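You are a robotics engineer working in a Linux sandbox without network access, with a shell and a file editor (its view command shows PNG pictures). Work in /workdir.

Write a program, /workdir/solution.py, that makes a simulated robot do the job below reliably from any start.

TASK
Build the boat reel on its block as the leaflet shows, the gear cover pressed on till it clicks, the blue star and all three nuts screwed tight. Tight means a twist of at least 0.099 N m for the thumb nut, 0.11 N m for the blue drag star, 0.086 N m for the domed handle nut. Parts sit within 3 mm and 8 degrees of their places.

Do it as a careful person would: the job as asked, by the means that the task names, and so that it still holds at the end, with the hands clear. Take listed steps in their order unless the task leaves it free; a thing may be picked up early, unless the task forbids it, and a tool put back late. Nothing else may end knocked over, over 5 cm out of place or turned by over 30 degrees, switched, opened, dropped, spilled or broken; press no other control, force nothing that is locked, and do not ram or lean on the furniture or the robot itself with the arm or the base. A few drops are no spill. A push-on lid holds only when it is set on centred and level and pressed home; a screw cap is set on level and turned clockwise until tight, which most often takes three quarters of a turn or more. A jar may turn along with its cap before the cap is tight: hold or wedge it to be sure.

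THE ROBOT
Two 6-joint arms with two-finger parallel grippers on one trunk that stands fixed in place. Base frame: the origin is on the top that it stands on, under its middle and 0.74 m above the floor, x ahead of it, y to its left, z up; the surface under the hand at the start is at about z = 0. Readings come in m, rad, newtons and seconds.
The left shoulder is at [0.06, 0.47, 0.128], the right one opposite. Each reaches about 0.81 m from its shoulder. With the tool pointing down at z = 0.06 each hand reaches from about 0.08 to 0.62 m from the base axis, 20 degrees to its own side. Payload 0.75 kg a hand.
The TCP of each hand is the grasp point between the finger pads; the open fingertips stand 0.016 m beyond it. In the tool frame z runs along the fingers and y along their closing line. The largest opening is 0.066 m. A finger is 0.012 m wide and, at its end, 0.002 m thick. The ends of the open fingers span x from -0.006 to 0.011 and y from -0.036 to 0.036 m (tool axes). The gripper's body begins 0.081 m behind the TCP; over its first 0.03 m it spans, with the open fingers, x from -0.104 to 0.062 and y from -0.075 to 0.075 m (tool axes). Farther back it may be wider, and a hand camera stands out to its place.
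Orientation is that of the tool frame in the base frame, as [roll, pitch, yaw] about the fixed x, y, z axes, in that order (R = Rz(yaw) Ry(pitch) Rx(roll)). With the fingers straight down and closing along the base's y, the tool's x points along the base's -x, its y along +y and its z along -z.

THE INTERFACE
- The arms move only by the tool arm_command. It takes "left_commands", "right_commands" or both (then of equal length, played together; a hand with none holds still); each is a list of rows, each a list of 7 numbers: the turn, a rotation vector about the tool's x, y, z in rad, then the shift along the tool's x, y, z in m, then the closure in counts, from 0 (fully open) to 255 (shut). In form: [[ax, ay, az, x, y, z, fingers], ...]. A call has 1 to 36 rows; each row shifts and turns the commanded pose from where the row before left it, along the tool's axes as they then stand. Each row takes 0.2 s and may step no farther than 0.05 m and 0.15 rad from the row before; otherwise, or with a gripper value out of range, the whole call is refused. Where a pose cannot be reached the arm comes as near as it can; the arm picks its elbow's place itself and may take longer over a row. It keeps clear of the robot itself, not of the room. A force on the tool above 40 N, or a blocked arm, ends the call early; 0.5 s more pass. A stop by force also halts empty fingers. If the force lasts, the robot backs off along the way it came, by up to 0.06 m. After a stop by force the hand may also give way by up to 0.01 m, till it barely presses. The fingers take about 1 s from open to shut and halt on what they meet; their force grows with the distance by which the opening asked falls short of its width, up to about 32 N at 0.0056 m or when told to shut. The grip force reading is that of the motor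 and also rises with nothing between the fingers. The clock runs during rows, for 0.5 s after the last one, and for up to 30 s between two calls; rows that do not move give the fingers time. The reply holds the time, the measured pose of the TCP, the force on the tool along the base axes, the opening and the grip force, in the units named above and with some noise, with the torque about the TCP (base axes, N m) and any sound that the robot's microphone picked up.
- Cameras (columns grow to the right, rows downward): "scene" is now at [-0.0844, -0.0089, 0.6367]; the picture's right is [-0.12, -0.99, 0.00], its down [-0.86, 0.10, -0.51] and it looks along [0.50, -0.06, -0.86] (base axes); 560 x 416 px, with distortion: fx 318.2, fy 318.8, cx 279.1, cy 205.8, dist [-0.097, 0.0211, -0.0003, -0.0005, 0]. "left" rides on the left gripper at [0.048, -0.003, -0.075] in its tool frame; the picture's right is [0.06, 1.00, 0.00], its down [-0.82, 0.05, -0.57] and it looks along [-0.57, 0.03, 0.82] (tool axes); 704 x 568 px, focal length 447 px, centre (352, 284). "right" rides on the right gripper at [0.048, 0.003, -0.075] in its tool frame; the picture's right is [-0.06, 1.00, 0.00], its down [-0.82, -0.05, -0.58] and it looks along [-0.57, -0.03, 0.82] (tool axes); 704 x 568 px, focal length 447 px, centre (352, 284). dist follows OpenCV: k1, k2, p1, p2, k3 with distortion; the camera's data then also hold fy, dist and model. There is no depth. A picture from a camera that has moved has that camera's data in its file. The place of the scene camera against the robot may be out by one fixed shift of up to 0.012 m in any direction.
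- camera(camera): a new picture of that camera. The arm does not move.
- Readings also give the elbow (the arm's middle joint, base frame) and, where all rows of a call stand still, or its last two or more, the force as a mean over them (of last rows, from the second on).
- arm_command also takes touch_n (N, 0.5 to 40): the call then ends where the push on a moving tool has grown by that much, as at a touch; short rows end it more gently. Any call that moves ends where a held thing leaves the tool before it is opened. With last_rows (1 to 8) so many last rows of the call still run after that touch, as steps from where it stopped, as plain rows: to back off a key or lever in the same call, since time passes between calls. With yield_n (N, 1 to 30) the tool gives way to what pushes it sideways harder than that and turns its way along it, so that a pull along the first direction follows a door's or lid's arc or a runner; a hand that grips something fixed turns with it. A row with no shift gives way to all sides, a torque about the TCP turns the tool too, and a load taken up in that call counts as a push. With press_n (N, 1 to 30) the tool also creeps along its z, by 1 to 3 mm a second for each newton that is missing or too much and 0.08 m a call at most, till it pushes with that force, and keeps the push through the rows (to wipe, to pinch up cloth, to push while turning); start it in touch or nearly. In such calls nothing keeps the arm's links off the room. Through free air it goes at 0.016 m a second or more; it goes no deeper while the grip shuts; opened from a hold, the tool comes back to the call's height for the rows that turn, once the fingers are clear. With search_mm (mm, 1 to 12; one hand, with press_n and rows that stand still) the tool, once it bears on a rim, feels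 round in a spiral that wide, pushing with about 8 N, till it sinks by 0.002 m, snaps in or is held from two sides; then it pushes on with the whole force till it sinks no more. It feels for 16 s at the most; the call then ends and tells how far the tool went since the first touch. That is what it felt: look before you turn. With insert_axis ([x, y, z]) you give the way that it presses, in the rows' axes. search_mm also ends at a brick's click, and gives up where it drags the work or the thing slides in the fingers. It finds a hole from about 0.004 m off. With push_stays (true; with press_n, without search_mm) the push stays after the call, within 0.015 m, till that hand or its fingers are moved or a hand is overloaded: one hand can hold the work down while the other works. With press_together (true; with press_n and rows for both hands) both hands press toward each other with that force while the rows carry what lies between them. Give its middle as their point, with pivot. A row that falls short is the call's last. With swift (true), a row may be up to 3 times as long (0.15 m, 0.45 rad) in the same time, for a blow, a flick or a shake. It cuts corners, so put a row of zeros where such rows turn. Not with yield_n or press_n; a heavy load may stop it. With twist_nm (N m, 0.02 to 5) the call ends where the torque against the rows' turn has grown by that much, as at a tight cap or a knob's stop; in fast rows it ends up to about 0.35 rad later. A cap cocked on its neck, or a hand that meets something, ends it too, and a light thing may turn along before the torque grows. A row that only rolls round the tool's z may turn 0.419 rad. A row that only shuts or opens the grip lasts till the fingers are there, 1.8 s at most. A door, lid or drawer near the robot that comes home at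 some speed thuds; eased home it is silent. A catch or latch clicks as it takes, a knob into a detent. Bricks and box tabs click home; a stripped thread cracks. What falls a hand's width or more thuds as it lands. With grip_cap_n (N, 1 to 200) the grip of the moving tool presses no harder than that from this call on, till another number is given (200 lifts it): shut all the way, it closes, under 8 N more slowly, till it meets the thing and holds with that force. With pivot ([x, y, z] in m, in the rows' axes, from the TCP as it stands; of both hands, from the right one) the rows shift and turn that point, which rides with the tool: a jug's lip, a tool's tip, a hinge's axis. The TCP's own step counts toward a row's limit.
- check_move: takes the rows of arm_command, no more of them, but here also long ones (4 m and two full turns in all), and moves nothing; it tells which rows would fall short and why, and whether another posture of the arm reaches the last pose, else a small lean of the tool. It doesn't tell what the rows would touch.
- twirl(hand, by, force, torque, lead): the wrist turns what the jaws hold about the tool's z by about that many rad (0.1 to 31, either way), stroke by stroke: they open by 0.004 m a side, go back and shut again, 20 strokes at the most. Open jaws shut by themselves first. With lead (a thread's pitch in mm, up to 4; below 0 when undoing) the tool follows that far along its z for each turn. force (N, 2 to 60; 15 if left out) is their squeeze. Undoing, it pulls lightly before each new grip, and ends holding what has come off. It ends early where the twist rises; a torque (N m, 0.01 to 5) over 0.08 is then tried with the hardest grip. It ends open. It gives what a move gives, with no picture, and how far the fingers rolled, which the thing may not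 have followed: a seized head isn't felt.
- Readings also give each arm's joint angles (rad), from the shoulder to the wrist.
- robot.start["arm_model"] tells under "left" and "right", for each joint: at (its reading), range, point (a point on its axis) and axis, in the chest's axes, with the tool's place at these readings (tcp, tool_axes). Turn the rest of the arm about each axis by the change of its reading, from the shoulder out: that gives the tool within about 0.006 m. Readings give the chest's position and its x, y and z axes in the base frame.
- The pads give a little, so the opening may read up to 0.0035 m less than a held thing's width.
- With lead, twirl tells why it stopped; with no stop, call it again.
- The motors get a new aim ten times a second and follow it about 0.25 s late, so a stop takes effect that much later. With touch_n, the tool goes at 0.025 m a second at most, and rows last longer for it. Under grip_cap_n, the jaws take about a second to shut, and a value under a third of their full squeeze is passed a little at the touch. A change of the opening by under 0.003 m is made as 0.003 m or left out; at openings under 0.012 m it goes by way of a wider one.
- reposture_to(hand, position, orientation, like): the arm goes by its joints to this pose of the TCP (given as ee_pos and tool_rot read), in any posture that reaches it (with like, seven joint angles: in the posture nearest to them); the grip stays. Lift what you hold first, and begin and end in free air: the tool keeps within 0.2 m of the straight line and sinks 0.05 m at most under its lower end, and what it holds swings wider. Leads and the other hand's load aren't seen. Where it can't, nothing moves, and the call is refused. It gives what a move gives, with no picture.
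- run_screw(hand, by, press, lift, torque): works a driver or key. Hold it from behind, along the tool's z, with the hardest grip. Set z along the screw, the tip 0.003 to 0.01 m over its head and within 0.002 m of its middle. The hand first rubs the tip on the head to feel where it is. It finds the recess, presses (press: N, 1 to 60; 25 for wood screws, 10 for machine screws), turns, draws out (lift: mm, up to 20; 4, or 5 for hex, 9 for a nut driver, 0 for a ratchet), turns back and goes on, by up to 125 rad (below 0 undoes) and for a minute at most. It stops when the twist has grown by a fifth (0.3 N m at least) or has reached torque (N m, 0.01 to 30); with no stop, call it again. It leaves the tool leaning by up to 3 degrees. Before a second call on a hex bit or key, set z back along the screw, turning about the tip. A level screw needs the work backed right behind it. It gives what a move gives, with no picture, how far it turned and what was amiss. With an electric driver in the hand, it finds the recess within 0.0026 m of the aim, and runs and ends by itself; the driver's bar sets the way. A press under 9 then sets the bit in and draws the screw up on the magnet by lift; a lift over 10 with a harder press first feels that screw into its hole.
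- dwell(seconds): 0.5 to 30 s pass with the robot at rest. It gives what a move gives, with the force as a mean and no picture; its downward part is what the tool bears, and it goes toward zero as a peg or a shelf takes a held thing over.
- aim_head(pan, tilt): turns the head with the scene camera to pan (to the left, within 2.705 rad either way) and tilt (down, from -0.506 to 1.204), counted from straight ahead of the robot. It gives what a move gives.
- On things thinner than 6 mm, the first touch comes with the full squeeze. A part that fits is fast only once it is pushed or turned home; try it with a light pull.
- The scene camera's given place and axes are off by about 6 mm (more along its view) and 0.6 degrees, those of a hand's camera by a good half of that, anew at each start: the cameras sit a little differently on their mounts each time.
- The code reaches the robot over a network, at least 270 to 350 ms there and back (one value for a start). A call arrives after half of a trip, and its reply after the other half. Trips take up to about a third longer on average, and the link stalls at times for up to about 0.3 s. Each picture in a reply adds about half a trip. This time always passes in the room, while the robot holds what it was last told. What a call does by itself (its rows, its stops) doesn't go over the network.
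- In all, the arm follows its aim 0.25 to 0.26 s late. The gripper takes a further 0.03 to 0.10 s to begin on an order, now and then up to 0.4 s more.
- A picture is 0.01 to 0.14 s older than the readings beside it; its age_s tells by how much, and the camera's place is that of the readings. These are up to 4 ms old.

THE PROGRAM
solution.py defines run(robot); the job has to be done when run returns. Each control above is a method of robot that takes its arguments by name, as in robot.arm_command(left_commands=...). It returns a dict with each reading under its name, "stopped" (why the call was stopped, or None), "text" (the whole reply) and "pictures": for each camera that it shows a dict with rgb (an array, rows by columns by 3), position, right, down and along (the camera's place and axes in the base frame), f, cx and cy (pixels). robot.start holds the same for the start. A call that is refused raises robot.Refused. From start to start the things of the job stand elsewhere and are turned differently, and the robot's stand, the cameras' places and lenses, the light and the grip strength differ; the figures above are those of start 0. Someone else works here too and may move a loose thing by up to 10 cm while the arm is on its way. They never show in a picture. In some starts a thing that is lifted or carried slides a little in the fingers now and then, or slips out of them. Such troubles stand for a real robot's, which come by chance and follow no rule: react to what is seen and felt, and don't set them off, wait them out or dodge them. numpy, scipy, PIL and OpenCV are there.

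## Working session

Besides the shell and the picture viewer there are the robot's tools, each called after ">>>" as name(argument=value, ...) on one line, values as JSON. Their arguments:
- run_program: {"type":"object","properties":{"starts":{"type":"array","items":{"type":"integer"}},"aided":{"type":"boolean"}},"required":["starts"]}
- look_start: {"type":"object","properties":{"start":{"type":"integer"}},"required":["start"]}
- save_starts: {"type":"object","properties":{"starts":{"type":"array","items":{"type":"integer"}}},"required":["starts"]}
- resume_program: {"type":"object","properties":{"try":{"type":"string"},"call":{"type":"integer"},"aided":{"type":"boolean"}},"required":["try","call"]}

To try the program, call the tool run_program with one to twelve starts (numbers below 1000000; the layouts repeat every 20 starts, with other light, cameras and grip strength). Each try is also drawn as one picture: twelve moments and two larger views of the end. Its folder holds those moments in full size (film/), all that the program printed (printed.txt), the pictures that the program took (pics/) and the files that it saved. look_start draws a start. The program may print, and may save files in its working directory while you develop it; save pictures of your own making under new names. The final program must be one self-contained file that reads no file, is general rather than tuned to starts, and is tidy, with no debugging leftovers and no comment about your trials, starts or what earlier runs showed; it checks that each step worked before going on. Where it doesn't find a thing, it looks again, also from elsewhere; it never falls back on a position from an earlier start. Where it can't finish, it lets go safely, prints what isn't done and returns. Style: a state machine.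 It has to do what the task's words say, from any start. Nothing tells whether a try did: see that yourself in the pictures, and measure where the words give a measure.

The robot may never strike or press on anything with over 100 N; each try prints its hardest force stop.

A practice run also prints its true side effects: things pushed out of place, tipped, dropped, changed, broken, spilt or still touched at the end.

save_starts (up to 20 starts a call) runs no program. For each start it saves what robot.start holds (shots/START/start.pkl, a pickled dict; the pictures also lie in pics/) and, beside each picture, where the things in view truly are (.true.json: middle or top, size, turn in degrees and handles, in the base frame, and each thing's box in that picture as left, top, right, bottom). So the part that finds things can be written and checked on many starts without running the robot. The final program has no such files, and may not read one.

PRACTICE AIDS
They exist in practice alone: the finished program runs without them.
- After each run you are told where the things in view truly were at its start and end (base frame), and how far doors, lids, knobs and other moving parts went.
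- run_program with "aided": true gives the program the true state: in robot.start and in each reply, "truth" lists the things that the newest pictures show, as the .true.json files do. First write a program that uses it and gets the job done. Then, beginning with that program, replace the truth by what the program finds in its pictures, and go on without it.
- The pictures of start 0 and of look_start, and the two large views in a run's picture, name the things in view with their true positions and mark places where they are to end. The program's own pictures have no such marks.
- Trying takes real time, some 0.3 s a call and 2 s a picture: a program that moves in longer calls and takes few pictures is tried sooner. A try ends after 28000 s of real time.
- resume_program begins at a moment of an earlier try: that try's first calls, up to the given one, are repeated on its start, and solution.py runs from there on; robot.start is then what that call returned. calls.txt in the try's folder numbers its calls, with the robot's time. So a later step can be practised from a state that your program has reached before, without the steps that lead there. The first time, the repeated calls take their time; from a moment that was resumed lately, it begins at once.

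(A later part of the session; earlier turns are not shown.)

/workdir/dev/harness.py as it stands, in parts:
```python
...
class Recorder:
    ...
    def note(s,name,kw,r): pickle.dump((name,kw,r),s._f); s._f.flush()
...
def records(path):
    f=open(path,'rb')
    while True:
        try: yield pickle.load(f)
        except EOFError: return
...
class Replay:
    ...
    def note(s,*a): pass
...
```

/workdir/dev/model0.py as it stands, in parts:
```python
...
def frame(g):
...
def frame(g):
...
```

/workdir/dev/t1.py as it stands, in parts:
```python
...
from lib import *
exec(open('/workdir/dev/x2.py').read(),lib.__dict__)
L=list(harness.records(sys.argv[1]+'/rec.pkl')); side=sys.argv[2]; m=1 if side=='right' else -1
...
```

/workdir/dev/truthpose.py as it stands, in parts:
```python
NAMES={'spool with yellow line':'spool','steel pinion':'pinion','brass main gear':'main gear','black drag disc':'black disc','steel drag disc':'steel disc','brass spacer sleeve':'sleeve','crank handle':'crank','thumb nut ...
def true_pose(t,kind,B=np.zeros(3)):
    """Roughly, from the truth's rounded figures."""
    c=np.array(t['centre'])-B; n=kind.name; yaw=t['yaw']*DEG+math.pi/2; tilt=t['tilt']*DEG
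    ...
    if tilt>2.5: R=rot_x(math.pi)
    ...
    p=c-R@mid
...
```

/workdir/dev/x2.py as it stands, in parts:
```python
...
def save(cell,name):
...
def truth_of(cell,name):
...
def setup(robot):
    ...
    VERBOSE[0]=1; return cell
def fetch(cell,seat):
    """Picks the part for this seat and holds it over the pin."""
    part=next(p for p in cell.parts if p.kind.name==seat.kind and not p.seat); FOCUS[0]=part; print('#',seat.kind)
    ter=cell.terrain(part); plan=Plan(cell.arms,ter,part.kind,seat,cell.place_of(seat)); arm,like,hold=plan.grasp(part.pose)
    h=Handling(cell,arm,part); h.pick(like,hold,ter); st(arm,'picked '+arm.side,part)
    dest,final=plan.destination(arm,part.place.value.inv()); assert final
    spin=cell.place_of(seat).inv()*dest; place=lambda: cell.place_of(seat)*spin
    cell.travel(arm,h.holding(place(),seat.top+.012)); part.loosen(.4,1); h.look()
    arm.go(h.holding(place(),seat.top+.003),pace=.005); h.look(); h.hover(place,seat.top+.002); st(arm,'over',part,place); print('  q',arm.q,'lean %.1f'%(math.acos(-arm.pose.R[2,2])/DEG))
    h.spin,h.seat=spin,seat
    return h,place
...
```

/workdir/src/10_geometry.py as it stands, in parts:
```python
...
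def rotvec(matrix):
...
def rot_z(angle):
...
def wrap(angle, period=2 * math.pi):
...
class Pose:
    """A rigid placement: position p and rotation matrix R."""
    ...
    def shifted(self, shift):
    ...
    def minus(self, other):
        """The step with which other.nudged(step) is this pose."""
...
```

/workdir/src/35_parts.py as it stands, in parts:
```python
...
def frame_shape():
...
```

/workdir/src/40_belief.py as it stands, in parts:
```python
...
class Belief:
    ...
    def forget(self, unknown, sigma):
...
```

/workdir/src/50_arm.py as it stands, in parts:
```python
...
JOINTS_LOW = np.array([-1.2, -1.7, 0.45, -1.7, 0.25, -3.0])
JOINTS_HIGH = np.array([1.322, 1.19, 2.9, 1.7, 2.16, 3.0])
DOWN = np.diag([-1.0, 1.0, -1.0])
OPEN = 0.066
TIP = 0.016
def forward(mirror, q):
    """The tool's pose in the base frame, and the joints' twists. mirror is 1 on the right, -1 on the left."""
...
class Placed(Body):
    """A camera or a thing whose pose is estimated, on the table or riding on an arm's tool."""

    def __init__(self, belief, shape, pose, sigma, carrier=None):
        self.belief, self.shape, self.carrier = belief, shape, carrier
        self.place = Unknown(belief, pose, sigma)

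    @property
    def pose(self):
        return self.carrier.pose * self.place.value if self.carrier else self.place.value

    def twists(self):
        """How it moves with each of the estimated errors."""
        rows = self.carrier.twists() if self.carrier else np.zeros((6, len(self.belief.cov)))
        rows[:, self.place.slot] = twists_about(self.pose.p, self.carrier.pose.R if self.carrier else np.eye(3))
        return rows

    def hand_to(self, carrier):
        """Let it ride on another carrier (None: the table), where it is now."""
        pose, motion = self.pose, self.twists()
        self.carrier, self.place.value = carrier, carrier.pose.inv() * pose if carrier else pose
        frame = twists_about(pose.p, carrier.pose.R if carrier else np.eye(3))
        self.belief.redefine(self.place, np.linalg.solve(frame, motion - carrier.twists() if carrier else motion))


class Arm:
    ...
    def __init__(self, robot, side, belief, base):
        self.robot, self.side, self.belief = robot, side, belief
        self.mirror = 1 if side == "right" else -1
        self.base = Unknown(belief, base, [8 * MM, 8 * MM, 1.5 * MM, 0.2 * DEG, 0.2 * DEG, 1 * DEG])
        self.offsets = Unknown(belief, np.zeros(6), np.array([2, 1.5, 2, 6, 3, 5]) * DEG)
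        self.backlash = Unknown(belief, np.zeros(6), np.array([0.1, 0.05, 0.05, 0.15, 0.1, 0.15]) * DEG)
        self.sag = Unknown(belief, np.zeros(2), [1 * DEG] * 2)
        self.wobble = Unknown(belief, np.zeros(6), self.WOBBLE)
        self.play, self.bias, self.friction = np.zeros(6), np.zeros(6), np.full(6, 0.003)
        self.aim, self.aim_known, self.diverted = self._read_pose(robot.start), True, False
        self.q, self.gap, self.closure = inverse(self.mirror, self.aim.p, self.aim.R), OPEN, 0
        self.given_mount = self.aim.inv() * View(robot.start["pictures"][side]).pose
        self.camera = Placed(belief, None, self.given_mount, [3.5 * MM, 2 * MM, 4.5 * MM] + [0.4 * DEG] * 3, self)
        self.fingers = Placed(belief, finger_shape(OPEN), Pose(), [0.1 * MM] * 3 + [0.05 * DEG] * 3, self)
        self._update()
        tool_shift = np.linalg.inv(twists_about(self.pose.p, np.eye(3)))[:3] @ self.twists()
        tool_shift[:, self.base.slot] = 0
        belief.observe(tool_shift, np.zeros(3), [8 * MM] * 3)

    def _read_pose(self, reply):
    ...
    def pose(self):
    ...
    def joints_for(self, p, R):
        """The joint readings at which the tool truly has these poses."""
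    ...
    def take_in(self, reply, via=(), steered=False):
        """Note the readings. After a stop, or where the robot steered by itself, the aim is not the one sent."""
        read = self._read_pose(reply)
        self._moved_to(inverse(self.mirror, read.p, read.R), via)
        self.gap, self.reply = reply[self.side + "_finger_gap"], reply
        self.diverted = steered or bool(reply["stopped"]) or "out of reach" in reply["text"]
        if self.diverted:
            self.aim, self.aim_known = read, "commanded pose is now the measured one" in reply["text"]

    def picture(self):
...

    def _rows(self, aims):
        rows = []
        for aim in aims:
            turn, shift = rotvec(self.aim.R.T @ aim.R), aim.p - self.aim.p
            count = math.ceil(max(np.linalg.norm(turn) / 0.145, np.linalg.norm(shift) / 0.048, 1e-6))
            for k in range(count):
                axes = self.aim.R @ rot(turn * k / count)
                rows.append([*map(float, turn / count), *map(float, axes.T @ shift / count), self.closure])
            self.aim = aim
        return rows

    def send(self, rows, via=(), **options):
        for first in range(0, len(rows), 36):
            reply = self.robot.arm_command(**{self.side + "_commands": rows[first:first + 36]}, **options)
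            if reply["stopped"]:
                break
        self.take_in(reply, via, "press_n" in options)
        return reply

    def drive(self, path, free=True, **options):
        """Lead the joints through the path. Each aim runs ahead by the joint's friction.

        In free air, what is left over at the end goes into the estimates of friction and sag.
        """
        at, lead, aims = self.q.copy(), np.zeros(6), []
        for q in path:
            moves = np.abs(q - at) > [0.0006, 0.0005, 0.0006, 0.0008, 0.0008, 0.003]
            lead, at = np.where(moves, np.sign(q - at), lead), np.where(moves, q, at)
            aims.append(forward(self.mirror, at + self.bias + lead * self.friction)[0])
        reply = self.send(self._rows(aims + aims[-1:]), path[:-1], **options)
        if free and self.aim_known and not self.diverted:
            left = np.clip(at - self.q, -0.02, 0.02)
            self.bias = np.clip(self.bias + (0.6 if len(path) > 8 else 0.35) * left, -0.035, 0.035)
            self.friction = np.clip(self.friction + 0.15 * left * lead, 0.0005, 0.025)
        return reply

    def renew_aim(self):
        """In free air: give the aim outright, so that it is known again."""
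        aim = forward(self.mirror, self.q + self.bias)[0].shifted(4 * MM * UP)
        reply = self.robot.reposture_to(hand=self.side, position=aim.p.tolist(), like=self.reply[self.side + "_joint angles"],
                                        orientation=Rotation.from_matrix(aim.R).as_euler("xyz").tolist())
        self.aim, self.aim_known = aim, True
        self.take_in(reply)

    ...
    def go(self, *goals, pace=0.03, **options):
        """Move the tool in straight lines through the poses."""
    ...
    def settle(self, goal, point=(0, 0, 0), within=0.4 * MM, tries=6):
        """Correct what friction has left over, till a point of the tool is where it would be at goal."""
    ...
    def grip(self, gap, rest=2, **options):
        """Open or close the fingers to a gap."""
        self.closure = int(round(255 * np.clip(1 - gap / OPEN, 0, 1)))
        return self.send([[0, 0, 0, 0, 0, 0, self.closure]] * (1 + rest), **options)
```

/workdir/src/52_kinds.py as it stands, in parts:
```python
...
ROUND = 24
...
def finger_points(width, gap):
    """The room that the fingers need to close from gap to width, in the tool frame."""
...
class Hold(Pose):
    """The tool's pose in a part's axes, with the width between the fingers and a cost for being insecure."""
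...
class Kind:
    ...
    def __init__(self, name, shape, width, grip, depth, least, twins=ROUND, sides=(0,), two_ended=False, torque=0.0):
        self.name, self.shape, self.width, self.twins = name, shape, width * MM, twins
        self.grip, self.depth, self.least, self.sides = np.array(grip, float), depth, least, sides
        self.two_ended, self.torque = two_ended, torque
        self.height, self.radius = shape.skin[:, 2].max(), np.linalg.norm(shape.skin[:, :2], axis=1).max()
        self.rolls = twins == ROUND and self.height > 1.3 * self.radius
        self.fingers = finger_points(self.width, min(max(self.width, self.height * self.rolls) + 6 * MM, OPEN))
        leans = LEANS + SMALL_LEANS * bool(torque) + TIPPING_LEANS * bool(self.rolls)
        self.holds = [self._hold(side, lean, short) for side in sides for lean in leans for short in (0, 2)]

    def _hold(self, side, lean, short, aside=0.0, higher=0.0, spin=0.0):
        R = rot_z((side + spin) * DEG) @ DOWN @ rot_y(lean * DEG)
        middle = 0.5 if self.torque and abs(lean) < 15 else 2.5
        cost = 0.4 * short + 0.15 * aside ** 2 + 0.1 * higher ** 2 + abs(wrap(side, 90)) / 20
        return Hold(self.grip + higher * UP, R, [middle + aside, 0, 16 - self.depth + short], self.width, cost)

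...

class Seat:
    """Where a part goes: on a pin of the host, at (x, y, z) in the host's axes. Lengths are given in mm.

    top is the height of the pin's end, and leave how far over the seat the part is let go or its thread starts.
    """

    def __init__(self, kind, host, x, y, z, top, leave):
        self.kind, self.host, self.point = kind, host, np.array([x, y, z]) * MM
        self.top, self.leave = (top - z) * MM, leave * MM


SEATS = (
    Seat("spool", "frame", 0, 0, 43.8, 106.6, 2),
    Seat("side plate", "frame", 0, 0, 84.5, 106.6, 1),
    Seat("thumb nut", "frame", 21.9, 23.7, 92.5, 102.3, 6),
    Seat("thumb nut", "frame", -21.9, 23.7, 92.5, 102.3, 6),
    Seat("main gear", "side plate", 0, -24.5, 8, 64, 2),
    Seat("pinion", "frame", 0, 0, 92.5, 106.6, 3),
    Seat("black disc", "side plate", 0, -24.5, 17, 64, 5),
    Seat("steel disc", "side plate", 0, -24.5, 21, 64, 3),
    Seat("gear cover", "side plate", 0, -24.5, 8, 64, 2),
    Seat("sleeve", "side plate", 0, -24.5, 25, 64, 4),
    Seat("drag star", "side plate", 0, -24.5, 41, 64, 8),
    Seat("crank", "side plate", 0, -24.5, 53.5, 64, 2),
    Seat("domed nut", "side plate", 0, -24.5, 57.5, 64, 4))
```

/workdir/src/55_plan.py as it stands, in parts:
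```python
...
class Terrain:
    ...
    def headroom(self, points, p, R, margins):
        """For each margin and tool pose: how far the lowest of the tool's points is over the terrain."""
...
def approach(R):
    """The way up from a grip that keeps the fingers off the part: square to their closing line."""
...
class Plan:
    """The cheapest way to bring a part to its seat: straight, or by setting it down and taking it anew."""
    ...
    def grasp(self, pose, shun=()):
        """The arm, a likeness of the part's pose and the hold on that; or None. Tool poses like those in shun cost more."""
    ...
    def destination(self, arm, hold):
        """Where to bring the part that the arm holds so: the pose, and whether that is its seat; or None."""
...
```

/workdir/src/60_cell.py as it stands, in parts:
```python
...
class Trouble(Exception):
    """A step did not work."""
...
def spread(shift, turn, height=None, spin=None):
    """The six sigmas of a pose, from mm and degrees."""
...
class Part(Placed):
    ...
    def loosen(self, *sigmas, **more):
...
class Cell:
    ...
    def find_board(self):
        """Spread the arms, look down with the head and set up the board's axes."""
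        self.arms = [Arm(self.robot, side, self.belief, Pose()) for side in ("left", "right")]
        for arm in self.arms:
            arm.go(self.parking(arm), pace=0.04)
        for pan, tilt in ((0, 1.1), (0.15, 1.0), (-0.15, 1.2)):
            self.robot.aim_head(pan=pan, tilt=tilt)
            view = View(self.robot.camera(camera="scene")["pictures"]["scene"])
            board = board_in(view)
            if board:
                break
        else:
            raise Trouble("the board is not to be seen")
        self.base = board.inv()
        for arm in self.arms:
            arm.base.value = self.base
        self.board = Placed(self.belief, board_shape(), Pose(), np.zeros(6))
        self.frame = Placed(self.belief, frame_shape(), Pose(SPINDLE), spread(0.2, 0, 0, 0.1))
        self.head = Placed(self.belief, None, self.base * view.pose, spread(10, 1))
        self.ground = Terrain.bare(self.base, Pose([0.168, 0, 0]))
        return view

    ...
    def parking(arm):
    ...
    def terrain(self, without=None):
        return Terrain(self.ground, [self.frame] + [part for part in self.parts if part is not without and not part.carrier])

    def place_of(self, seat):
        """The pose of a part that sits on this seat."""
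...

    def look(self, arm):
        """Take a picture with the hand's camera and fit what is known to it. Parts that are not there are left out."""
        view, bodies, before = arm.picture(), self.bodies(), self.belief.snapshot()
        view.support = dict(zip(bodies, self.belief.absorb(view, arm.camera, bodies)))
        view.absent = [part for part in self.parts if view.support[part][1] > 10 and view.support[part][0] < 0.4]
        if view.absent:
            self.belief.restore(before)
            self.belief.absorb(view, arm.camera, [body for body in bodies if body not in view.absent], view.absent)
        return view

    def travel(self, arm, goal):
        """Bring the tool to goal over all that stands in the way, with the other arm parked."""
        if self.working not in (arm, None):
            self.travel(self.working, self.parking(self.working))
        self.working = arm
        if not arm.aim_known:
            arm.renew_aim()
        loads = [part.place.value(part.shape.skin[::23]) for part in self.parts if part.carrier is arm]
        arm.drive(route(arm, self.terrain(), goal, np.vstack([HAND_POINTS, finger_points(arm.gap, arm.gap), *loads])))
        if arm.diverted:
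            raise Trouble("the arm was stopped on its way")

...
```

```bash
cd /workdir; python - <<'E'
import re
p='src/50_arm.py'; s=open(p).read()
a=s.index('    def _rows(self, aims):'); b=s.index('    def send(self')
s=s[:a]+'''    def _rows(self, aims):
        """Rows that lead through the aims. The robot keeps four decimals, and so does the aim that is noted."""
        rows = []
        for aim in aims:
            whole = aim.minus(self.aim)
            for left in range(math.ceil(max(np.linalg.norm(whole[3:]) / 0.149, np.linalg.norm(whole[:3]) / 0.048, 1e-6)), 0, -1):
                step = self.aim.inv() * aim
                turn, shift = np.round(rotvec(step.R) / left, 4), np.round(step.p / left, 4)
                rows.append([*turn.tolist(), *shift.tolist(), self.closure])
                self.aim = self.aim * Pose(shift, rot(turn))
        return rows

'''+s[b:]
s=s.replace('''            self.aim, self.aim_known = read, "commanded pose is now the measured one" in reply["text"]
''','''            self.aim, self.aim_known = read, False
''')
s=s.replace('''self.aim, self.aim_known, self.diverted = self._read_pose(robot.start), True, False''','''self.aim, self.aim_known, self.diverted, self.reply = self._read_pose(robot.start), False, False, robot.start''')
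s=s.replace('''    def drive(self, path, free=True, **options):''','''    def drive(self, path, free=True, rest=1, **options):''').replace("self._rows(aims + aims[-1:]), path[:-1]","self._rows(aims) + [self.still] * rest, path[:-1]")
s=s.replace('''    def send(self, rows''','''    @property
    def still(self):
        return [0, 0, 0, 0, 0, 0, self.closure]

    def send(self, rows''').replace("[[0, 0, 0, 0, 0, 0, self.closure]] * (1 + rest)","[self.still] * (1 + rest)")
s=s.replace('''        aim = forward(self.mirror, self.q + self.bias)[0].shifted(4 * MM * UP)
        reply = self.robot.reposture_to(hand=self.side, position=aim.p.tolist(), like=self.reply[self.side + "_joint angles"],
                                        orientation=Rotation.from_matrix(aim.R).as_euler("xyz").tolist())
        self.aim, self.aim_known = aim, True
''','''        aim = forward(self.mirror, np.clip(self.q + self.bias, JOINTS_LOW, JOINTS_HIGH))[0]
        position, angles = np.round(aim.p + 4 * MM * UP, 4), np.round(Rotation.from_matrix(aim.R).as_euler("xyz"), 3)
        reply = self.robot.reposture_to(hand=self.side, position=position.tolist(), orientation=angles.tolist(),
                                        like=self.reply[self.side + "_joint angles"])
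        self.aim, self.aim_known = Pose(position, Rotation.from_euler("xyz", angles).as_matrix()), True
''')
open(p,'w').write(s)
p='src/60_cell.py'; s=open(p).read()
s=s.replace('''            arm.go(self.parking(arm), pace=0.04)''','''            arm.renew_aim()
            arm.go(self.parking(arm), pace=0.04)''')
open(p,'w').write(s)
p='src/52_kinds.py'; s=open(p).read()
a=s.index('class Seat:')
s=s[:a]+'''class Seat:
    """Where a part goes: on a pin of the host, at (x, y, z) in the host's axes. Lengths are given in mm.

    rims are the heights of the ends and shoulders that it has to pass, and leave is how far over the
    seat it is let go or its thread starts.
    """

    def __init__(self, kind, host, x, y, z, rims, leave):
        self.kind, self.host, self.point = kind, host, np.array([x, y, z]) * MM
        self.rims, self.leave = [(rim - z) * MM for rim in rims], leave * MM
        self.top = self.rims[0]


# In the leaflet's order.
SEATS = (
    Seat("spool", "frame", 0, 0, 43.6, [106.4], 2),
    Seat("side plate", "frame", 0, 0, 84.5, [106.4, 102.3], 1.5),
    Seat("thumb nut", "frame", 21.9, 23.7, 92.5, [102.3], 6),
    Seat("thumb nut", "frame", -21.9, 23.7, 92.5, [102.3], 6),
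    Seat("main gear", "side plate", 0, -24.5, 8, [64, 53.5], 2),
    Seat("pinion", "frame", 0, 0, 92.5, [106.4], 3),
    Seat("black disc", "side plate", 0, -24.5, 17, [64, 53.5], 5),
    Seat("steel disc", "side plate", 0, -24.5, 21, [64, 53.5], 3),
    Seat("gear cover", "side plate", 0, -24.5, 8, [64], 2),
    Seat("sleeve", "side plate", 0, -24.5, 25, [64, 53.5], 4),
    Seat("drag star", "side plate", 0, -24.5, 41, [64, 53.5], 8),
    Seat("crank", "side plate", 0, -24.5, 53.5, [64], 2),
    Seat("domed nut", "side plate", 0, -24.5, 57.5, [64], 3))
'''
open(p,'w').write(s)
E
cat > src/70_hand.py <<'E'
# ---------------------------------------------------------------- handling one part

PITCH = 1 * MM
STROKE = 4.9


class Handling:
    """What one arm does with one part."""

    def __init__(self, cell, arm, part):
        self.cell, self.arm, self.part, self.kind = cell, arm, part, part.kind
        self.seat, self.target = None, Pose()

    @property
    def place(self):
        """Where the part is to go: target counts from its seat, if it has one."""
        return self.cell.place_of(self.seat) * self.target if self.seat else self.target

    @property
    def offset(self):
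        """The part's pose as seen from where it is to go."""
        return self.place.inv() * self.part.pose

    def holding(self, up):
        """The tool pose at which the held part is that far over its place."""
        return self.place.shifted(up * (self.place.R[:, 2] if self.seat else UP)) * self.part.place.value.inv()

    def look(self):
        view = self.cell.look(self.arm)
        if self.part in view.absent:
            raise Trouble(f"the {self.kind.name} is not where it was")
        return view

    def check(self):
        if self.arm.diverted:
            raise Trouble(f"the arm was stopped with the {self.kind.name}")

    def opening(self, tool, width):
        """The widest handy gap for which the fingers have room at this tool pose."""
        terrain = self.cell.terrain(self.part)
        for spare in (14, 11, 8, 6):
            gap = min(width + spare * MM, OPEN)
            if terrain.headroom(finger_points(width, gap), tool.p[None], tool.R[None], (3,))[0][0] > 0.9 * MM:
                break
        return gap

    def close_on(self, width):
        self.arm.grip(0)
        if not -4.5 * MM < self.arm.gap - width < 3 * MM:
            raise Trouble(f"the fingers did not close on the {self.kind.name}")

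    def pick(self, likeness, hold):
        arm, part = self.arm, self.part
        part.place.value, self.hold = likeness, hold

        def goal(up):
            tool = part.pose * hold
            return tool.shifted(up * approach(tool.R))

        self.cell.travel(arm, goal(HOVER))
        arm.grip(self.opening(goal(0), hold.width), 0)
        self.look()
        arm.go(goal(0.4 * HOVER), pace=0.01)
        self.look()
        arm.go(goal(0), pace=0.005)
        self.check()
        self.look()
        arm.settle(goal(0), TIP * UP, 0.6 * MM, 3)
        self.close_on(hold.width)
        part.hand_to(arm)
        part.loosen(0.7, 1.5)
        self.look()
        arm.go(arm.pose.shifted(0.025 * approach(arm.pose.R)), pace=0.008)
        self.check()
        part.loosen(0.4, 1)
        self.look()

    def carry(self, up):
        """Bring the part over its place, and see how it lies in the fingers by now."""
        self.cell.travel(self.arm, self.holding(up + 12 * MM))
        self.part.loosen(0.4, 1)
        self.look()
        self.arm.go(self.holding(up + 1 * MM), pace=0.005)
        self.check()
        self.look()

    def centre(self, up):
        """Hold the part exactly over its place."""
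        for _ in range(4):
            self.arm.settle(self.holding(up), self.part.place.value.p, 0.3 * MM, 4)
            self.check()
            self.look()
            if np.linalg.norm(self.offset.p[:2]) < 0.4 * MM:
                break

    def lower(self, up):
        way = self.offset.p[2] - up
        if way > 0.5 * MM:
            self.arm.go(self.holding(up), pace=max(1.5 * MM, way / 10), free=False)
            self.check()

    def press(self, force, **options):
        """Push straight down on the part's place."""
        axis = self.arm.pose.R.T @ -self.place.R[:, 2]
        reply = self.arm.send([self.arm.still] * (2 if options else 15), press_n=force, insert_axis=axis.tolist(), **options)
        self.part.loosen(0.7, 2)
        self.look()
        return reply

    def slide_on(self):
        """Lower the part along its pin, feeling for the way where it catches on a rim."""
        for rim in self.seat.rims:
            if self.offset.p[2] > rim + 4 * MM:
                self.lower(rim + 2 * MM)
            self.lower(max(rim - 5 * MM, self.seat.leave - 1.5 * MM))
            if self.offset.p[2] > rim - 1.7 * MM:
                self.press(6, search_mm=2)
            if self.offset.p[2] > rim - 1.7 * MM:
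                return False
        self.lower(self.seat.leave)
        return True

    def let_go(self):
        arm, part = self.arm, self.part
        arm.grip(self.opening(arm.pose, self.hold.width), 1)
        part.hand_to(None)
        arm.go(arm.pose.shifted(0.03 * approach(arm.pose.R)), pace=0.01)

    def _rolled(self, upright, roll, pivot, sunk=0.0):
        """The tool rolled from the orientation upright, with its point pivot on the part's axis."""
        R = upright @ rot_z(roll)
        return Pose(self.place([0, 0, self.offset.p[2] + self.kind.grip[2] - sunk]) - R @ pivot, R)

    def screw(self):
        """Turn the part down its thread, stroke by stroke, till it is tight."""
        arm, part, kind = self.arm, self.part, self.kind
        upright = arm.pose.R @ rot_z(-arm.mirror * arm.q[5])
        pivot = part.place.value(kind.grip[2] * UP)
        part.hand_to(None)
        for stroke in range(20):
            first, yaw = arm.mirror * arm.q[5], part.pose.yaw
            rolls = np.arange(first, min(first + STROKE, 2.8), 0.144)[1:]
            if len(rolls) > 2:
                poses = [self._rolled(upright, roll, pivot, (roll - first) * PITCH / (2 * math.pi)) for roll in rolls]
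                arm.drive([arm.joints_for(pose.p, pose.R) for pose in poses], free=False, rest=3, twist_nm=1.5 * kind.torque)
            turned = arm.mirror * arm.q[5] - first
            part.place.value = part.pose * Pose(-turned * PITCH / (2 * math.pi) * UP, rot_z(-turned))
            part.loosen(0.2, 0.5, 0.5, 2)
            stopped = arm.reply["stopped"]
            self.note("stroke %.2f" % turned)
            if stopped:
                for _ in range(4):
                    arm.drive([arm.q + [0, 0, 0, 0, 0, arm.mirror * 0.05]], free=False, rest=8)
                    self.note("proof")
            arm.grip(min(2 * kind.radius + 10 * MM, OPEN), 0)
            if stopped:
                return
            pivot = np.array([0.5 * MM, math.copysign(kind.grip[1], pivot[1]), TIP - kind.depth * MM])
            roll = -2.2
            if kind.twins != ROUND:
                hold_yaw = Pose(R=(part.pose * self.hold).R @ DOWN).yaw
                roll += wrap(Pose(R=upright @ rot_z(roll) @ DOWN).yaw - hold_yaw + 0.2, 2 * math.pi / kind.twins) - 0.2
            centred = pivot * [1, 0, 1]
            arm.go(self._rolled(upright, arm.mirror * arm.q[5], centred), self._rolled(upright, roll, centred), free=False)
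            self.look()
            arm.settle(self._rolled(upright, roll, pivot), pivot, 0.8 * MM, 3)
            self.close_on(kind.width)
            self.note("gripped")
E
python - <<'E'
p='/workdir/dev/x2.py'; s=open(p).read()
a=s.index('def fetch(')
s=s[:a]+'''def note(h,tag):
    arm=h.arm; r=arm.reply; s=arm.side; rel=h.offset
    print(f'  {tag}: t={r["t"]:.0f} gap %.1f'%(arm.gap*1e3),'Mz %.2f'%r[s+'_moment'][2],'Fz %.0f'%r[s+'_ft_force'][2],'part %s tilt %.1f yaw %.1f'%(rel.p*1e3,rel.tilt/DEG,rel.yaw/DEG),'tip',(h.place.inv()(arm.pose(TIP*UP))*1e3),(r['stopped'] or '')[:70],*[l for l in r['text'].split('\\n') if not l.startswith(('left_','right_','t:','chest','head','stopped')) and 'joints allow' not in l])
Handling.note=note
def noted(name):
    f=getattr(Handling,name)
    def g(h,*a,**k):
        FOCUS[0]=h.part
        try: return f(h,*a,**k)
        finally: h.note(name+' '+' '.join('%.1f'%(x*1e3 if x<1 else x) for x in a if isinstance(x,(int,float))))
    setattr(Handling,name,g)
for _n in ('pick','centre','lower','press'): noted(_n)
def fetch(cell,seat):
    """Picks the part for this seat and holds it over the pin."""
    part=next(p for p in cell.parts if p.kind.name==seat.kind and not p.seat); FOCUS[0]=part; print('#',seat.kind)
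    for _ in range(4):
        plan=Plan(cell.arms,cell.terrain(part),part.kind,seat,cell.place_of(seat)); arm,like,hold=plan.grasp(part.pose)
        h=Handling(cell,arm,part); h.pick(like,hold)
        dest,final=plan.destination(arm,part.place.value.inv())
        if final: break
        print('  stage'); h.target=dest; h.carry(.004); h.lower(-.0005); h.let_go(); part.loosen(.5,.5); h.look()
    h.seat=seat; h.target=cell.place_of(seat).inv()*dest
    h.carry(seat.top+.002); h.centre(seat.top+.002); print('  ',arm.side,'q',arm.q,'lean %.1f'%(math.acos(-arm.pose.R[2,2])/DEG))
    return h
def finish(h):
    cell,arm,part=h.cell,h.arm,h.part
    h.let_go(); part.place.value=h.place*Pose(R=rot_z(h.offset.yaw)); cell.belief.forget(part.place,spread(.5,1,1.5,2)); part.seat=h.seat
    cell.look(arm); h.note('left'); truth_of(cell,h.seat.kind)
def mount(cell,seat):
    h=fetch(cell,seat); cell.h=h
    if not h.slide_on(): raise Trouble('stuck')
    if h.kind.torque: h.screw()
    if h.kind.name=='gear cover':
        for f in (12,20,28): h.press(f)
    finish(h); save(cell,'s%d'%SEATS.index(seat))
'''
open(p,'w').write(s)
E
cat > dev/job.py <<'E'
def job(robot):
    cell=setup(robot); save(cell,'cal'); VERBOSE[0]=0
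    for seat in SEATS: mount(cell,seat)
E
```

```text
(no output)
```

>>> run_program(starts=[5,11], aided=true)

```text
start 5: the program crashed; ended at 216 s after 101 calls; force stops 0; side effects: none; picture: runs/026_start5/film.png
truly, at the start (base frame, m): spool with yellow line middle [0.234, 0.262, 0.02], turned 136.0 degrees; side plate middle [0.29, 0.128, 0.053], turned -90.0 degrees; steel pinion middle [0.412, -0.086, 0.021], turned -72.0 degrees; brass main gear middle [0.38, 0.12, 0.019], turned -90.0 degrees; black drag disc middle [0.375, 0.035, 0.023], turned -90.0 degrees; steel drag disc middle [0.375, -0.05, 0.023], turned -90.0 degrees; brass spacer sleeve middle [0.272, -0.231, 0.022], turned -118.0 degrees; crank handle middle [0.37, -0.2, 0.034], turned -90.0 degrees; thumb nut middle [0.3, 0.215, 0.022], turned 178.0 degrees; thumb nut middle [0.426, 0.076, 0.022], turned -134.0 degrees; black gear cover middle [0.096, -0.22, 0.011], turned -29.0 degrees; blue drag star middle [0.19, -0.246, 0.026], turned -90.0 degrees; domed handle nut middle [0.428, -0.219, 0.021], turned 153.0 degrees; boat reel frame middle [0.23, -0.058, 0.061], turned -90.0 degrees; boat reel board middle [0.29, -0.05, 0.013], turned -90.0 degrees; boat reel leaflet middle [0.561, -0.103, 0.133], turned -91.0 degrees
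truly, at the end (base frame, m): spool with yellow line middle [0.23, -0.05, 0.063], turned 120.0 degrees; side plate middle [0.287, 0.074, 0.05], turned -94.0 degrees; brass main gear middle [0.38, 0.12, 0.019], turned -90.0 degrees; black drag disc middle [0.375, 0.035, 0.023], turned -90.0 degrees; steel drag disc middle [0.375, -0.05, 0.023], turned -90.0 degrees; brass spacer sleeve middle [0.272, -0.231, 0.022], turned -118.0 degrees; crank handle middle [0.37, -0.2, 0.034], turned -90.0 degrees; thumb nut middle [0.3, 0.215, 0.022], turned 178.0 degrees; black gear cover middle [0.096, -0.22, 0.011], turned -29.0 degrees; blue drag star middle [0.19, -0.246, 0.026], turned -90.0 degrees; domed handle nut middle [0.428, -0.219, 0.021], turned 153.0 degrees; boat reel frame middle [0.23, -0.058, 0.061], turned -90.0 degrees; boat reel board middle [0.29, -0.05, 0.013], turned -90.0 degrees; boat reel leaflet middle [0.561, -0.103, 0.133], turned -91.0 degrees

start 11: the program crashed; ended at 621 s after 206 calls; force stops 1, the hardest at 54 N; side effects: none; picture: runs/026_start11/film.png
truly, at the start (base frame, m): spool with yellow line middle [0.133, 0.336, 0.02], turned 53.0 degrees; side plate middle [0.24, 0.178, 0.053], turned -90.0 degrees; steel pinion middle [0.271, -0.048, 0.021], turned -103.0 degrees; brass main gear middle [0.33, 0.17, 0.019], turned -90.0 degrees; black drag disc middle [0.325, 0.085, 0.023], turned -90.0 degrees; steel drag disc middle [0.325, 0.0, 0.023], turned -90.0 degrees; brass spacer sleeve middle [0.053, -0.142, 0.008], turned -76.0 degrees; crank handle middle [0.32, -0.15, 0.034], turned -90.0 degrees; thumb nut middle [0.171, 0.264, 0.022], turned -13.0 degrees; thumb nut middle [0.236, 0.264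, 0.022], turned 97.0 degrees; black gear cover middle [0.166, -0.342, 0.011], turned 174.0 degrees; blue drag star middle [0.14, -0.196, 0.026], turned -90.0 degrees; domed handle nut middle [0.193, -0.111, 0.021], turned -99.0 degrees; boat reel frame middle [0.18, -0.008, 0.061], turned -90.0 degrees; boat reel board middle [0.24, 0.0, 0.013], turned -90.0 degrees; boat reel leaflet middle [0.527, 0.044, 0.133], turned -89.0 degrees
truly, at the end (base frame, m): spool with yellow line middle [0.239, -0.007, 0.063], turned 172.0 degrees; side plate middle [0.233, -0.017, 0.117], turned -124.0 degrees; brass main gear middle [0.33, 0.17, 0.019], turned -90.0 degrees; black drag disc middle [0.325, 0.085, 0.023], turned -90.0 degrees; steel drag disc middle [0.326, 0.0, 0.023], turned -83.0 degrees; brass spacer sleeve middle [0.053, -0.142, 0.008], turned -76.0 degrees; crank handle middle [0.32, -0.15, 0.034], turned -90.0 degrees; thumb nut middle [0.27, -0.001, 0.106], turned 135.0 degrees; thumb nut middle [0.174, -0.107, 0.022], turned -128.0 degrees; black gear cover middle [0.166, -0.342, 0.011], turned 174.0 degrees; blue drag star middle [0.14, -0.197, 0.026], turned -90.0 degrees; domed handle nut middle [0.193, -0.111, 0.021], turned -99.0 degrees
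```

```bash
cd /workdir; cat runs/026_start5/log.txt; tail -5 runs/026_start5/printed.txt; cat runs/026_start11/log.txt;  tail -5 runs/026_start11/printed.txt
```

```text
== checkpoint cal call 42 /workdir/runs/026_start5
# spool
  pick : t=135 gap 48.4 Mz 0.07 Fz -8 part [-59.19 312.85  24.87] tilt 1.2 yaw -73.8 tip [-58.44 310.71  46.51] 
  centre 64.8: t=175 gap 48.4 Mz 0.03 Fz -0 part [ 0.72  0.02 65.46] tilt 0.5 yaw 0.2 tip [ 3.27  0.03 87.05] 
   left q [ 1.25  0.6   0.97  0.04  1.41 -0.36] lean 9.2
  lower 57.8: t=179 gap 48.4 Mz 0.01 Fz 4 part [ 0.8   0.59 59.05] tilt 0.4 yaw 0.0 tip [ 3.39  0.53 80.63] 
  lower 2.0: t=183 gap 48.4 Mz -0.02 Fz 4 part [-0.98  0.24  5.1 ] tilt 0.2 yaw -0.3 tip [ 1.68  0.23 26.67] 
  left: t=187 gap 63.5 Mz 0.01 Fz -5 part [-1.    0.07  0.02] tilt 0.4 yaw 0.1 tip [ 1.99  0.99 54.87] 
  TRUE spool [ 0.  0. 63.] [0.043, 0.083] yaw 120.0 tilt 0 
== checkpoint s0 call 87 /workdir/runs/026_start5
# side plate
  pick : t=213 gap 56.3 Mz 0.10 Fz -8 part [  0.31 190.82  45.31] tilt 0.3 yaw -0.4 tip [  0.14 181.94  42.91] 
Traceback (most recent call last):
  File "solution.py", line 7, in run
    lib.job(harness.Recorder(robot))
    ~~~~~~~^^^^^^^^^^^^^^^^^^^^^^^^^
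  File "<string>", line 3, in job
  File "<string>", line 69, in mount
  File "<string>", line 62, in fetch
  File "/workdir/src/70_hand.py", line 80, in carry
    self.cell.travel(self.arm, self.holding(up + 12 * MM))
    ~~~~~~~~~~~~~~~~^^^^^^^^^^^^^^^^^^^^^^^^^^^^^^^^^^^^^^
  File "/workdir/src/60_cell.py", line 114, in travel
    raise Trouble("the arm was stopped on its way")
lib.Trouble: the arm was stopped on its way
== checkpoint cal call 42 /workdir/runs/026_start11
# spool
  pick : t=129 gap 48.4 Mz -0.11 Fz -10 part [-107.1   335.09   26.16] tilt 0.5 yaw -66.7 tip [-106.99  335.33   46.12] 
  centre 64.8: t=153 gap 48.4 Mz 0.00 Fz -4 part [ 0.19 -0.2  64.72] tilt 0.6 yaw 0.1 tip [-0.06 -0.23 84.66] 
   left q [1.29 0.33 1.41 0.05 1.24 2.9 ] lean 10.1
  lower 57.8: t=157 gap 48.4 Mz 0.01 Fz 2 part [-0.49  0.16 59.55] tilt 0.4 yaw 0.3 tip [-0.38  0.17 79.49] 
  lower 2.0: t=161 gap 48.4 Mz -0.07 Fz 5 part [0.52 0.06 2.72] tilt 0.1 yaw 0.4 tip [ 0.52  0.04 22.66] 
  left: t=165 gap 55.4 Mz 0.02 Fz -8 part [ 0.83 -0.03  0.42] tilt 0.1 yaw 0.2 tip [-0.12  0.05 47.7 ] 
  TRUE spool [ 0.  0. 63.] [0.043, 0.083] yaw -150.0 tilt 0 
== checkpoint s0 call 74 /workdir/runs/026_start11
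# side plate
  pick : t=187 gap 56.2 Mz 0.07 Fz -10 part [ -0.35 189.72  44.02] tilt 0.1 yaw 0.3 tip [ -0.34 182.05  41.17] 
  centre 23.9: t=202 gap 56.2 Mz -0.02 Fz -5 part [ 0.17 -0.33 23.05] tilt 0.4 yaw -0.3 tip [ 0.11 -7.98 20.07] 
   left q [1.3  0.38 1.41 0.04 1.2  2.9 ] lean 9.5
  lower 16.9: t=205 gap 56.2 Mz -0.03 Fz 2 part [ 0.1  -0.41 17.73] tilt 0.1 yaw -0.2 tip [ 0.07 -8.09 14.82] 
  lower 12.8: t=208 gap 56.2 Mz -0.07 Fz 4 part [-0.05 -0.56 14.59] tilt 0.3 yaw -0.1 tip [-0.07 -8.25 11.7 ] 
  lower 1.5: t=212 gap 56.2 Mz -0.04 Fz 4 part [ 0.08 -0.68  2.83] tilt 0.3 yaw -0.1 tip [ 0.06 -8.37 -0.05] 
  left: t=216 gap 66.0 Mz -0.04 Fz -7 part [ 0.1  -0.43  0.1 ] tilt 0.1 yaw 0.1 tip [-0.07 -9.4  26.5 ] 
  TRUE side plate [  0. -13. 117.] [0.085, 0.149] yaw -90.0 tilt 0 
== checkpoint s1 call 102 /workdir/runs/026_start11
# thumb nut
  pick : t=244 gap 14.8 Mz 0.04 Fz -9 part [-68.93 262.98  40.33] tilt 1.4 yaw 167.2 tip [-69.29 263.32  44.36] 
  centre 11.8: t=269 gap 14.8 Mz 0.02 Fz 2 part [ 0.3  -0.2  12.18] tilt 0.5 yaw -0.1 tip [ 1.06 -0.39 15.95] 
   left q [ 1.26  0.39  1.37 -0.    1.36  1.3 ] lean 1.6
  lower 4.8: t=272 gap 14.9 Mz 0.00 Fz 7 part [-0.09 -0.07  7.17] tilt 0.3 yaw -0.1 tip [ 0.67 -0.26 10.93] 
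  lower 6.0: t=274 gap 14.9 Mz 0.02 Fz -3 part [-0.12 -0.05  7.39] tilt 0.0 yaw -0.2 tip [ 0.66 -0.26 11.15] 
  stroke 0.98: t=277 gap 14.2 Mz 0.13 Fz 9 part [-0.12 -0.05  7.23] tilt 0.0 yaw -56.3 tip [116.82 -62.38   6.49] stopped in row 9 (left hand): the torque grew by the amount asked; the
  proof: t=280 gap 14.0 Mz 0.17 Fz -8 part [-0.12 -0.05  7.23] tilt 0.0 yaw -56.3 tip [112.05 -61.61  10.18] 
  proof: t=282 gap 14.2 Mz 0.21 Fz 5 part [-0.12 -0.05  7.23] tilt 0.0 yaw -56.3 tip [110.92 -60.17   9.59] 
  proof: t=285 gap 14.2 Mz 0.14 Fz 5 part [-0.12 -0.05  7.23] tilt 0.0 yaw -56.3 tip [108.48 -59.49  10.6 ] 
  proof: t=287 gap 13.9 Mz 0.13 Fz 7 part [-0.12 -0.05  7.23] tilt 0.0 yaw -56.3 tip [105.98 -58.5   11.2 ] 
  left: t=293 gap 30.0 Mz -0.03 Fz 2 part [0.02 0.01 0.  ] tilt 0.0 yaw -56.3 tip [109.59 -57.61  51.14] 
== checkpoint s2 call 141 /workdir/runs/026_start11
# thumb nut
  pick : t=318 gap 14.9 Mz -0.10 Fz -9 part [ -3.89 264.    38.74] tilt 1.3 yaw -128.0 tip [ -3.63 263.86  42.22] 
  centre 11.8: t=335 gap 14.8 Mz -0.02 Fz -2 part [ 0.23 -0.19 11.93] tilt 0.2 yaw -0.1 tip [ 0.37  0.03 15.11] 
   left q [1.31 0.37 1.41 0.07 1.37 1.86] lean 4.5
  lower 4.8: t=339 gap 14.8 Mz -0.07 Fz 4 part [ 0.11 -0.13  4.34] tilt 0.2 yaw 0.1 tip [0.24 0.08 7.52] 
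  lower 6.0: t=339 gap 14.8 Mz -0.07 Fz 4 part [ 0.11 -0.13  4.34] tilt 0.2 yaw 0.1 tip [0.24 0.08 7.52] 
  stroke 0.35: t=342 gap 14.8 Mz 0.08 Fz 1 part [ 0.11 -0.13  4.28] tilt 0.2 yaw -19.9 tip [ -51.13 -119.72  -31.72] 
Traceback (most recent call last):
  File "solution.py", line 7, in run
    lib.job(harness.Recorder(robot))
    ~~~~~~~^^^^^^^^^^^^^^^^^^^^^^^^^
  File "<string>", line 3, in job
  File "<string>", line 71, in mount
  File "/workdir/src/70_hand.py", line 167, in screw
    self.close_on(kind.width)
    ~~~~~~~~~~~~~^^^^^^^^^^^^
  File "/workdir/src/70_hand.py", line 50, in close_on
    raise Trouble(f"the fingers did not close on the {self.kind.name}")
lib.Trouble: the fingers did not close on the thumb nut
```

View /workdir/runs/026_start11/film.png

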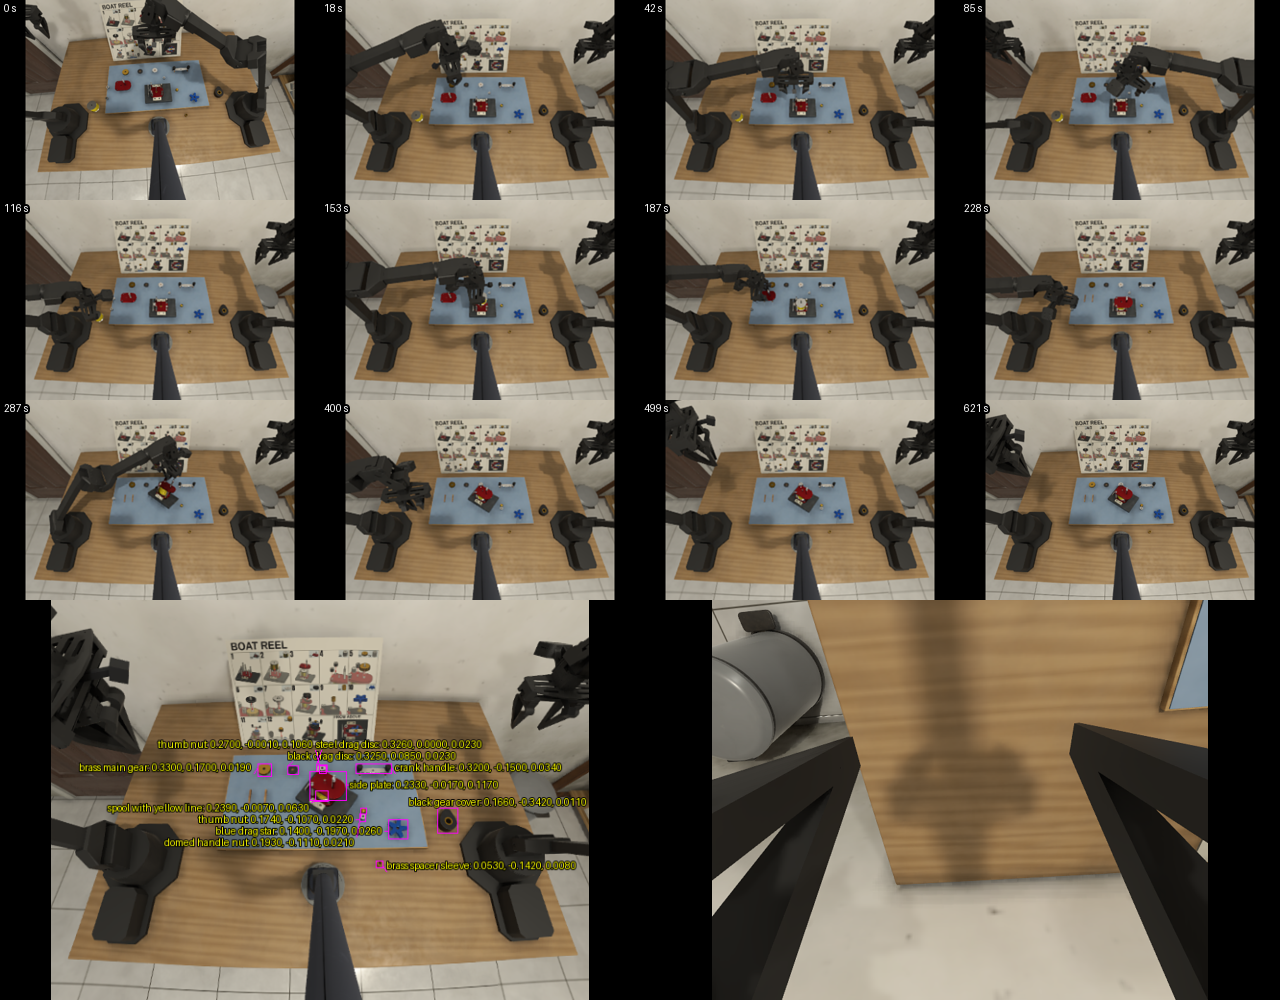

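```bash
cd /workdir; cat > tools/rec.py <<'E'
import sys,glob; sys.path.insert(0,'/workdir/dev'); import harness,numpy as np
d=sorted(glob.glob(f'/workdir/runs/{sys.argv[1]}*'))[-1]; L=list(harness.records(d+'/rec.pkl'))
for n in eval('list(range(len(L)))['+sys.argv[2]+']'):
    name,kw,r=L[n]; s='left' if 'left_commands' in kw or kw.get('hand')=='left' or kw.get('camera')=='left' else 'right'
    rows=kw.get(s+'_commands',[]); print(n,name,s,len(rows),{k:v for k,v in kw.items() if 'commands' not in k and k not in('hand','camera','like','position','orientation')},r.get('t'),r.get(s+'_ee_pos'),r.get(s+'_finger_gap'),r.get(s+'_ft_force'),r.get('stopped') or '',*[l for l in r.get('text','').split('\n') if 'sound' in l])
E
python tools/rec.py 026_start5 -8:
```

```text
94 arm_command left 9 {} 205.4 [0.2903, 0.1333, 0.035] 0.0635 [0.0, -0.9, 4.0] 
95 camera left 0 {} None None None None 
96 arm_command left 4 {} 207.7 [0.289, 0.1339, 0.0347] 0.0635 [-1.1, -0.3, 1.0] 
97 arm_command left 3 {} 209.3 [0.2887, 0.1343, 0.0346] 0.0563 [-1.5, 1.2, 3.1] 
98 camera left 0 {} None None None None 
99 arm_command left 9 {} 212.6 [0.2889, 0.1352, 0.0588] 0.0563 [0.7, -1.1, -8.3] 
100 camera left 0 {} None None None None 
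101 arm_command left 19 {} 216.0 [0.2754, 0.0446, 0.1194] 0.0 [0.0, -0.3, 0.0] stopped in row 7 (left hand): the held thing left the tool; the commanded pose is now the measured one
```

```bash
cd /workdir; python - <<'E'
p='src/52_kinds.py'; s=open(p).read()
s=s.replace("np.array(grip, float), depth, least, sides","np.array(grip) * MM, depth, least, sides")
s=s.replace("Hold(self.grip + higher * UP, R,","Hold(self.grip / MM + higher * UP, R,")
open(p,'w').write(s)
p='src/60_cell.py'; s=open(p).read()
s=s.replace("if part is not without and not part.carrier]","if part is not without and part.carrier not in self.arms]")
s=s.replace('''        self.frame = Placed(self.belief, frame_shape(), Pose(SPINDLE), spread(0.2, 0, 0, 0.1))''','''        self.frame = Placed(self.belief, frame_shape(), Pose(SPINDLE), spread(0.3, 0, 0, 0.2))''')
s=s.replace('''    def look(self, arm):''','''    def jolt(self):
        """The frame's block stands loose, and may have shifted under a touch."""
        self.belief.loosen(self.frame.place, spread(0.4, 0, 0, 0.3))

    def look(self, arm):''')
open(p,'w').write(s)
p='src/70_hand.py'; s=open(p).read()
s=s.replace('''        self.part.loosen(0.7, 2)
''','''        self.part.loosen(0.7, 2)
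        self.cell.jolt()
''')
s=s.replace('''        part.hand_to(None)
        arm.go(arm.pose.shifted(0.03''','''        part.hand_to(self.seat and self.cell.frame)
        arm.go(arm.pose.shifted(0.03''')
s=s.replace('''        part.hand_to(None)
        for stroke''','''        part.hand_to(self.cell.frame)
        for stroke''')
s=s.replace("part.place.value = part.pose * Pose(-turned","part.place.value *= Pose(-turned")
s=s.replace('''            part.loosen(0.2, 0.5, 0.5, 2)
''','''            part.loosen(0.2, 0.5, 0.5, 2)
            self.cell.jolt()
''')
s=s.replace('''                arm.drive([arm.joints_for(pose.p''','''                assert np.linalg.norm(poses[0].p - arm.pose.p) < 4 * MM
                arm.drive([arm.joints_for(pose.p''')
open(p,'w').write(s)
p='dev/x2.py'; s=open(p).read()
s=s.replace("part.place.value=h.place*Pose(R=rot_z(h.offset.yaw));","part.place.value=cell.frame.pose.inv()*h.place*Pose(R=rot_z(h.offset.yaw)); cell.jolt();")
s=s.replace("h.note('left');","h.note('left'); print('  frame',(cell.frame.pose.p-SPINDLE)*1e3,'%.1f'%(cell.frame.pose.yaw/DEG));")
open(p,'w').write(s)
E
```

```text
(no output)
```

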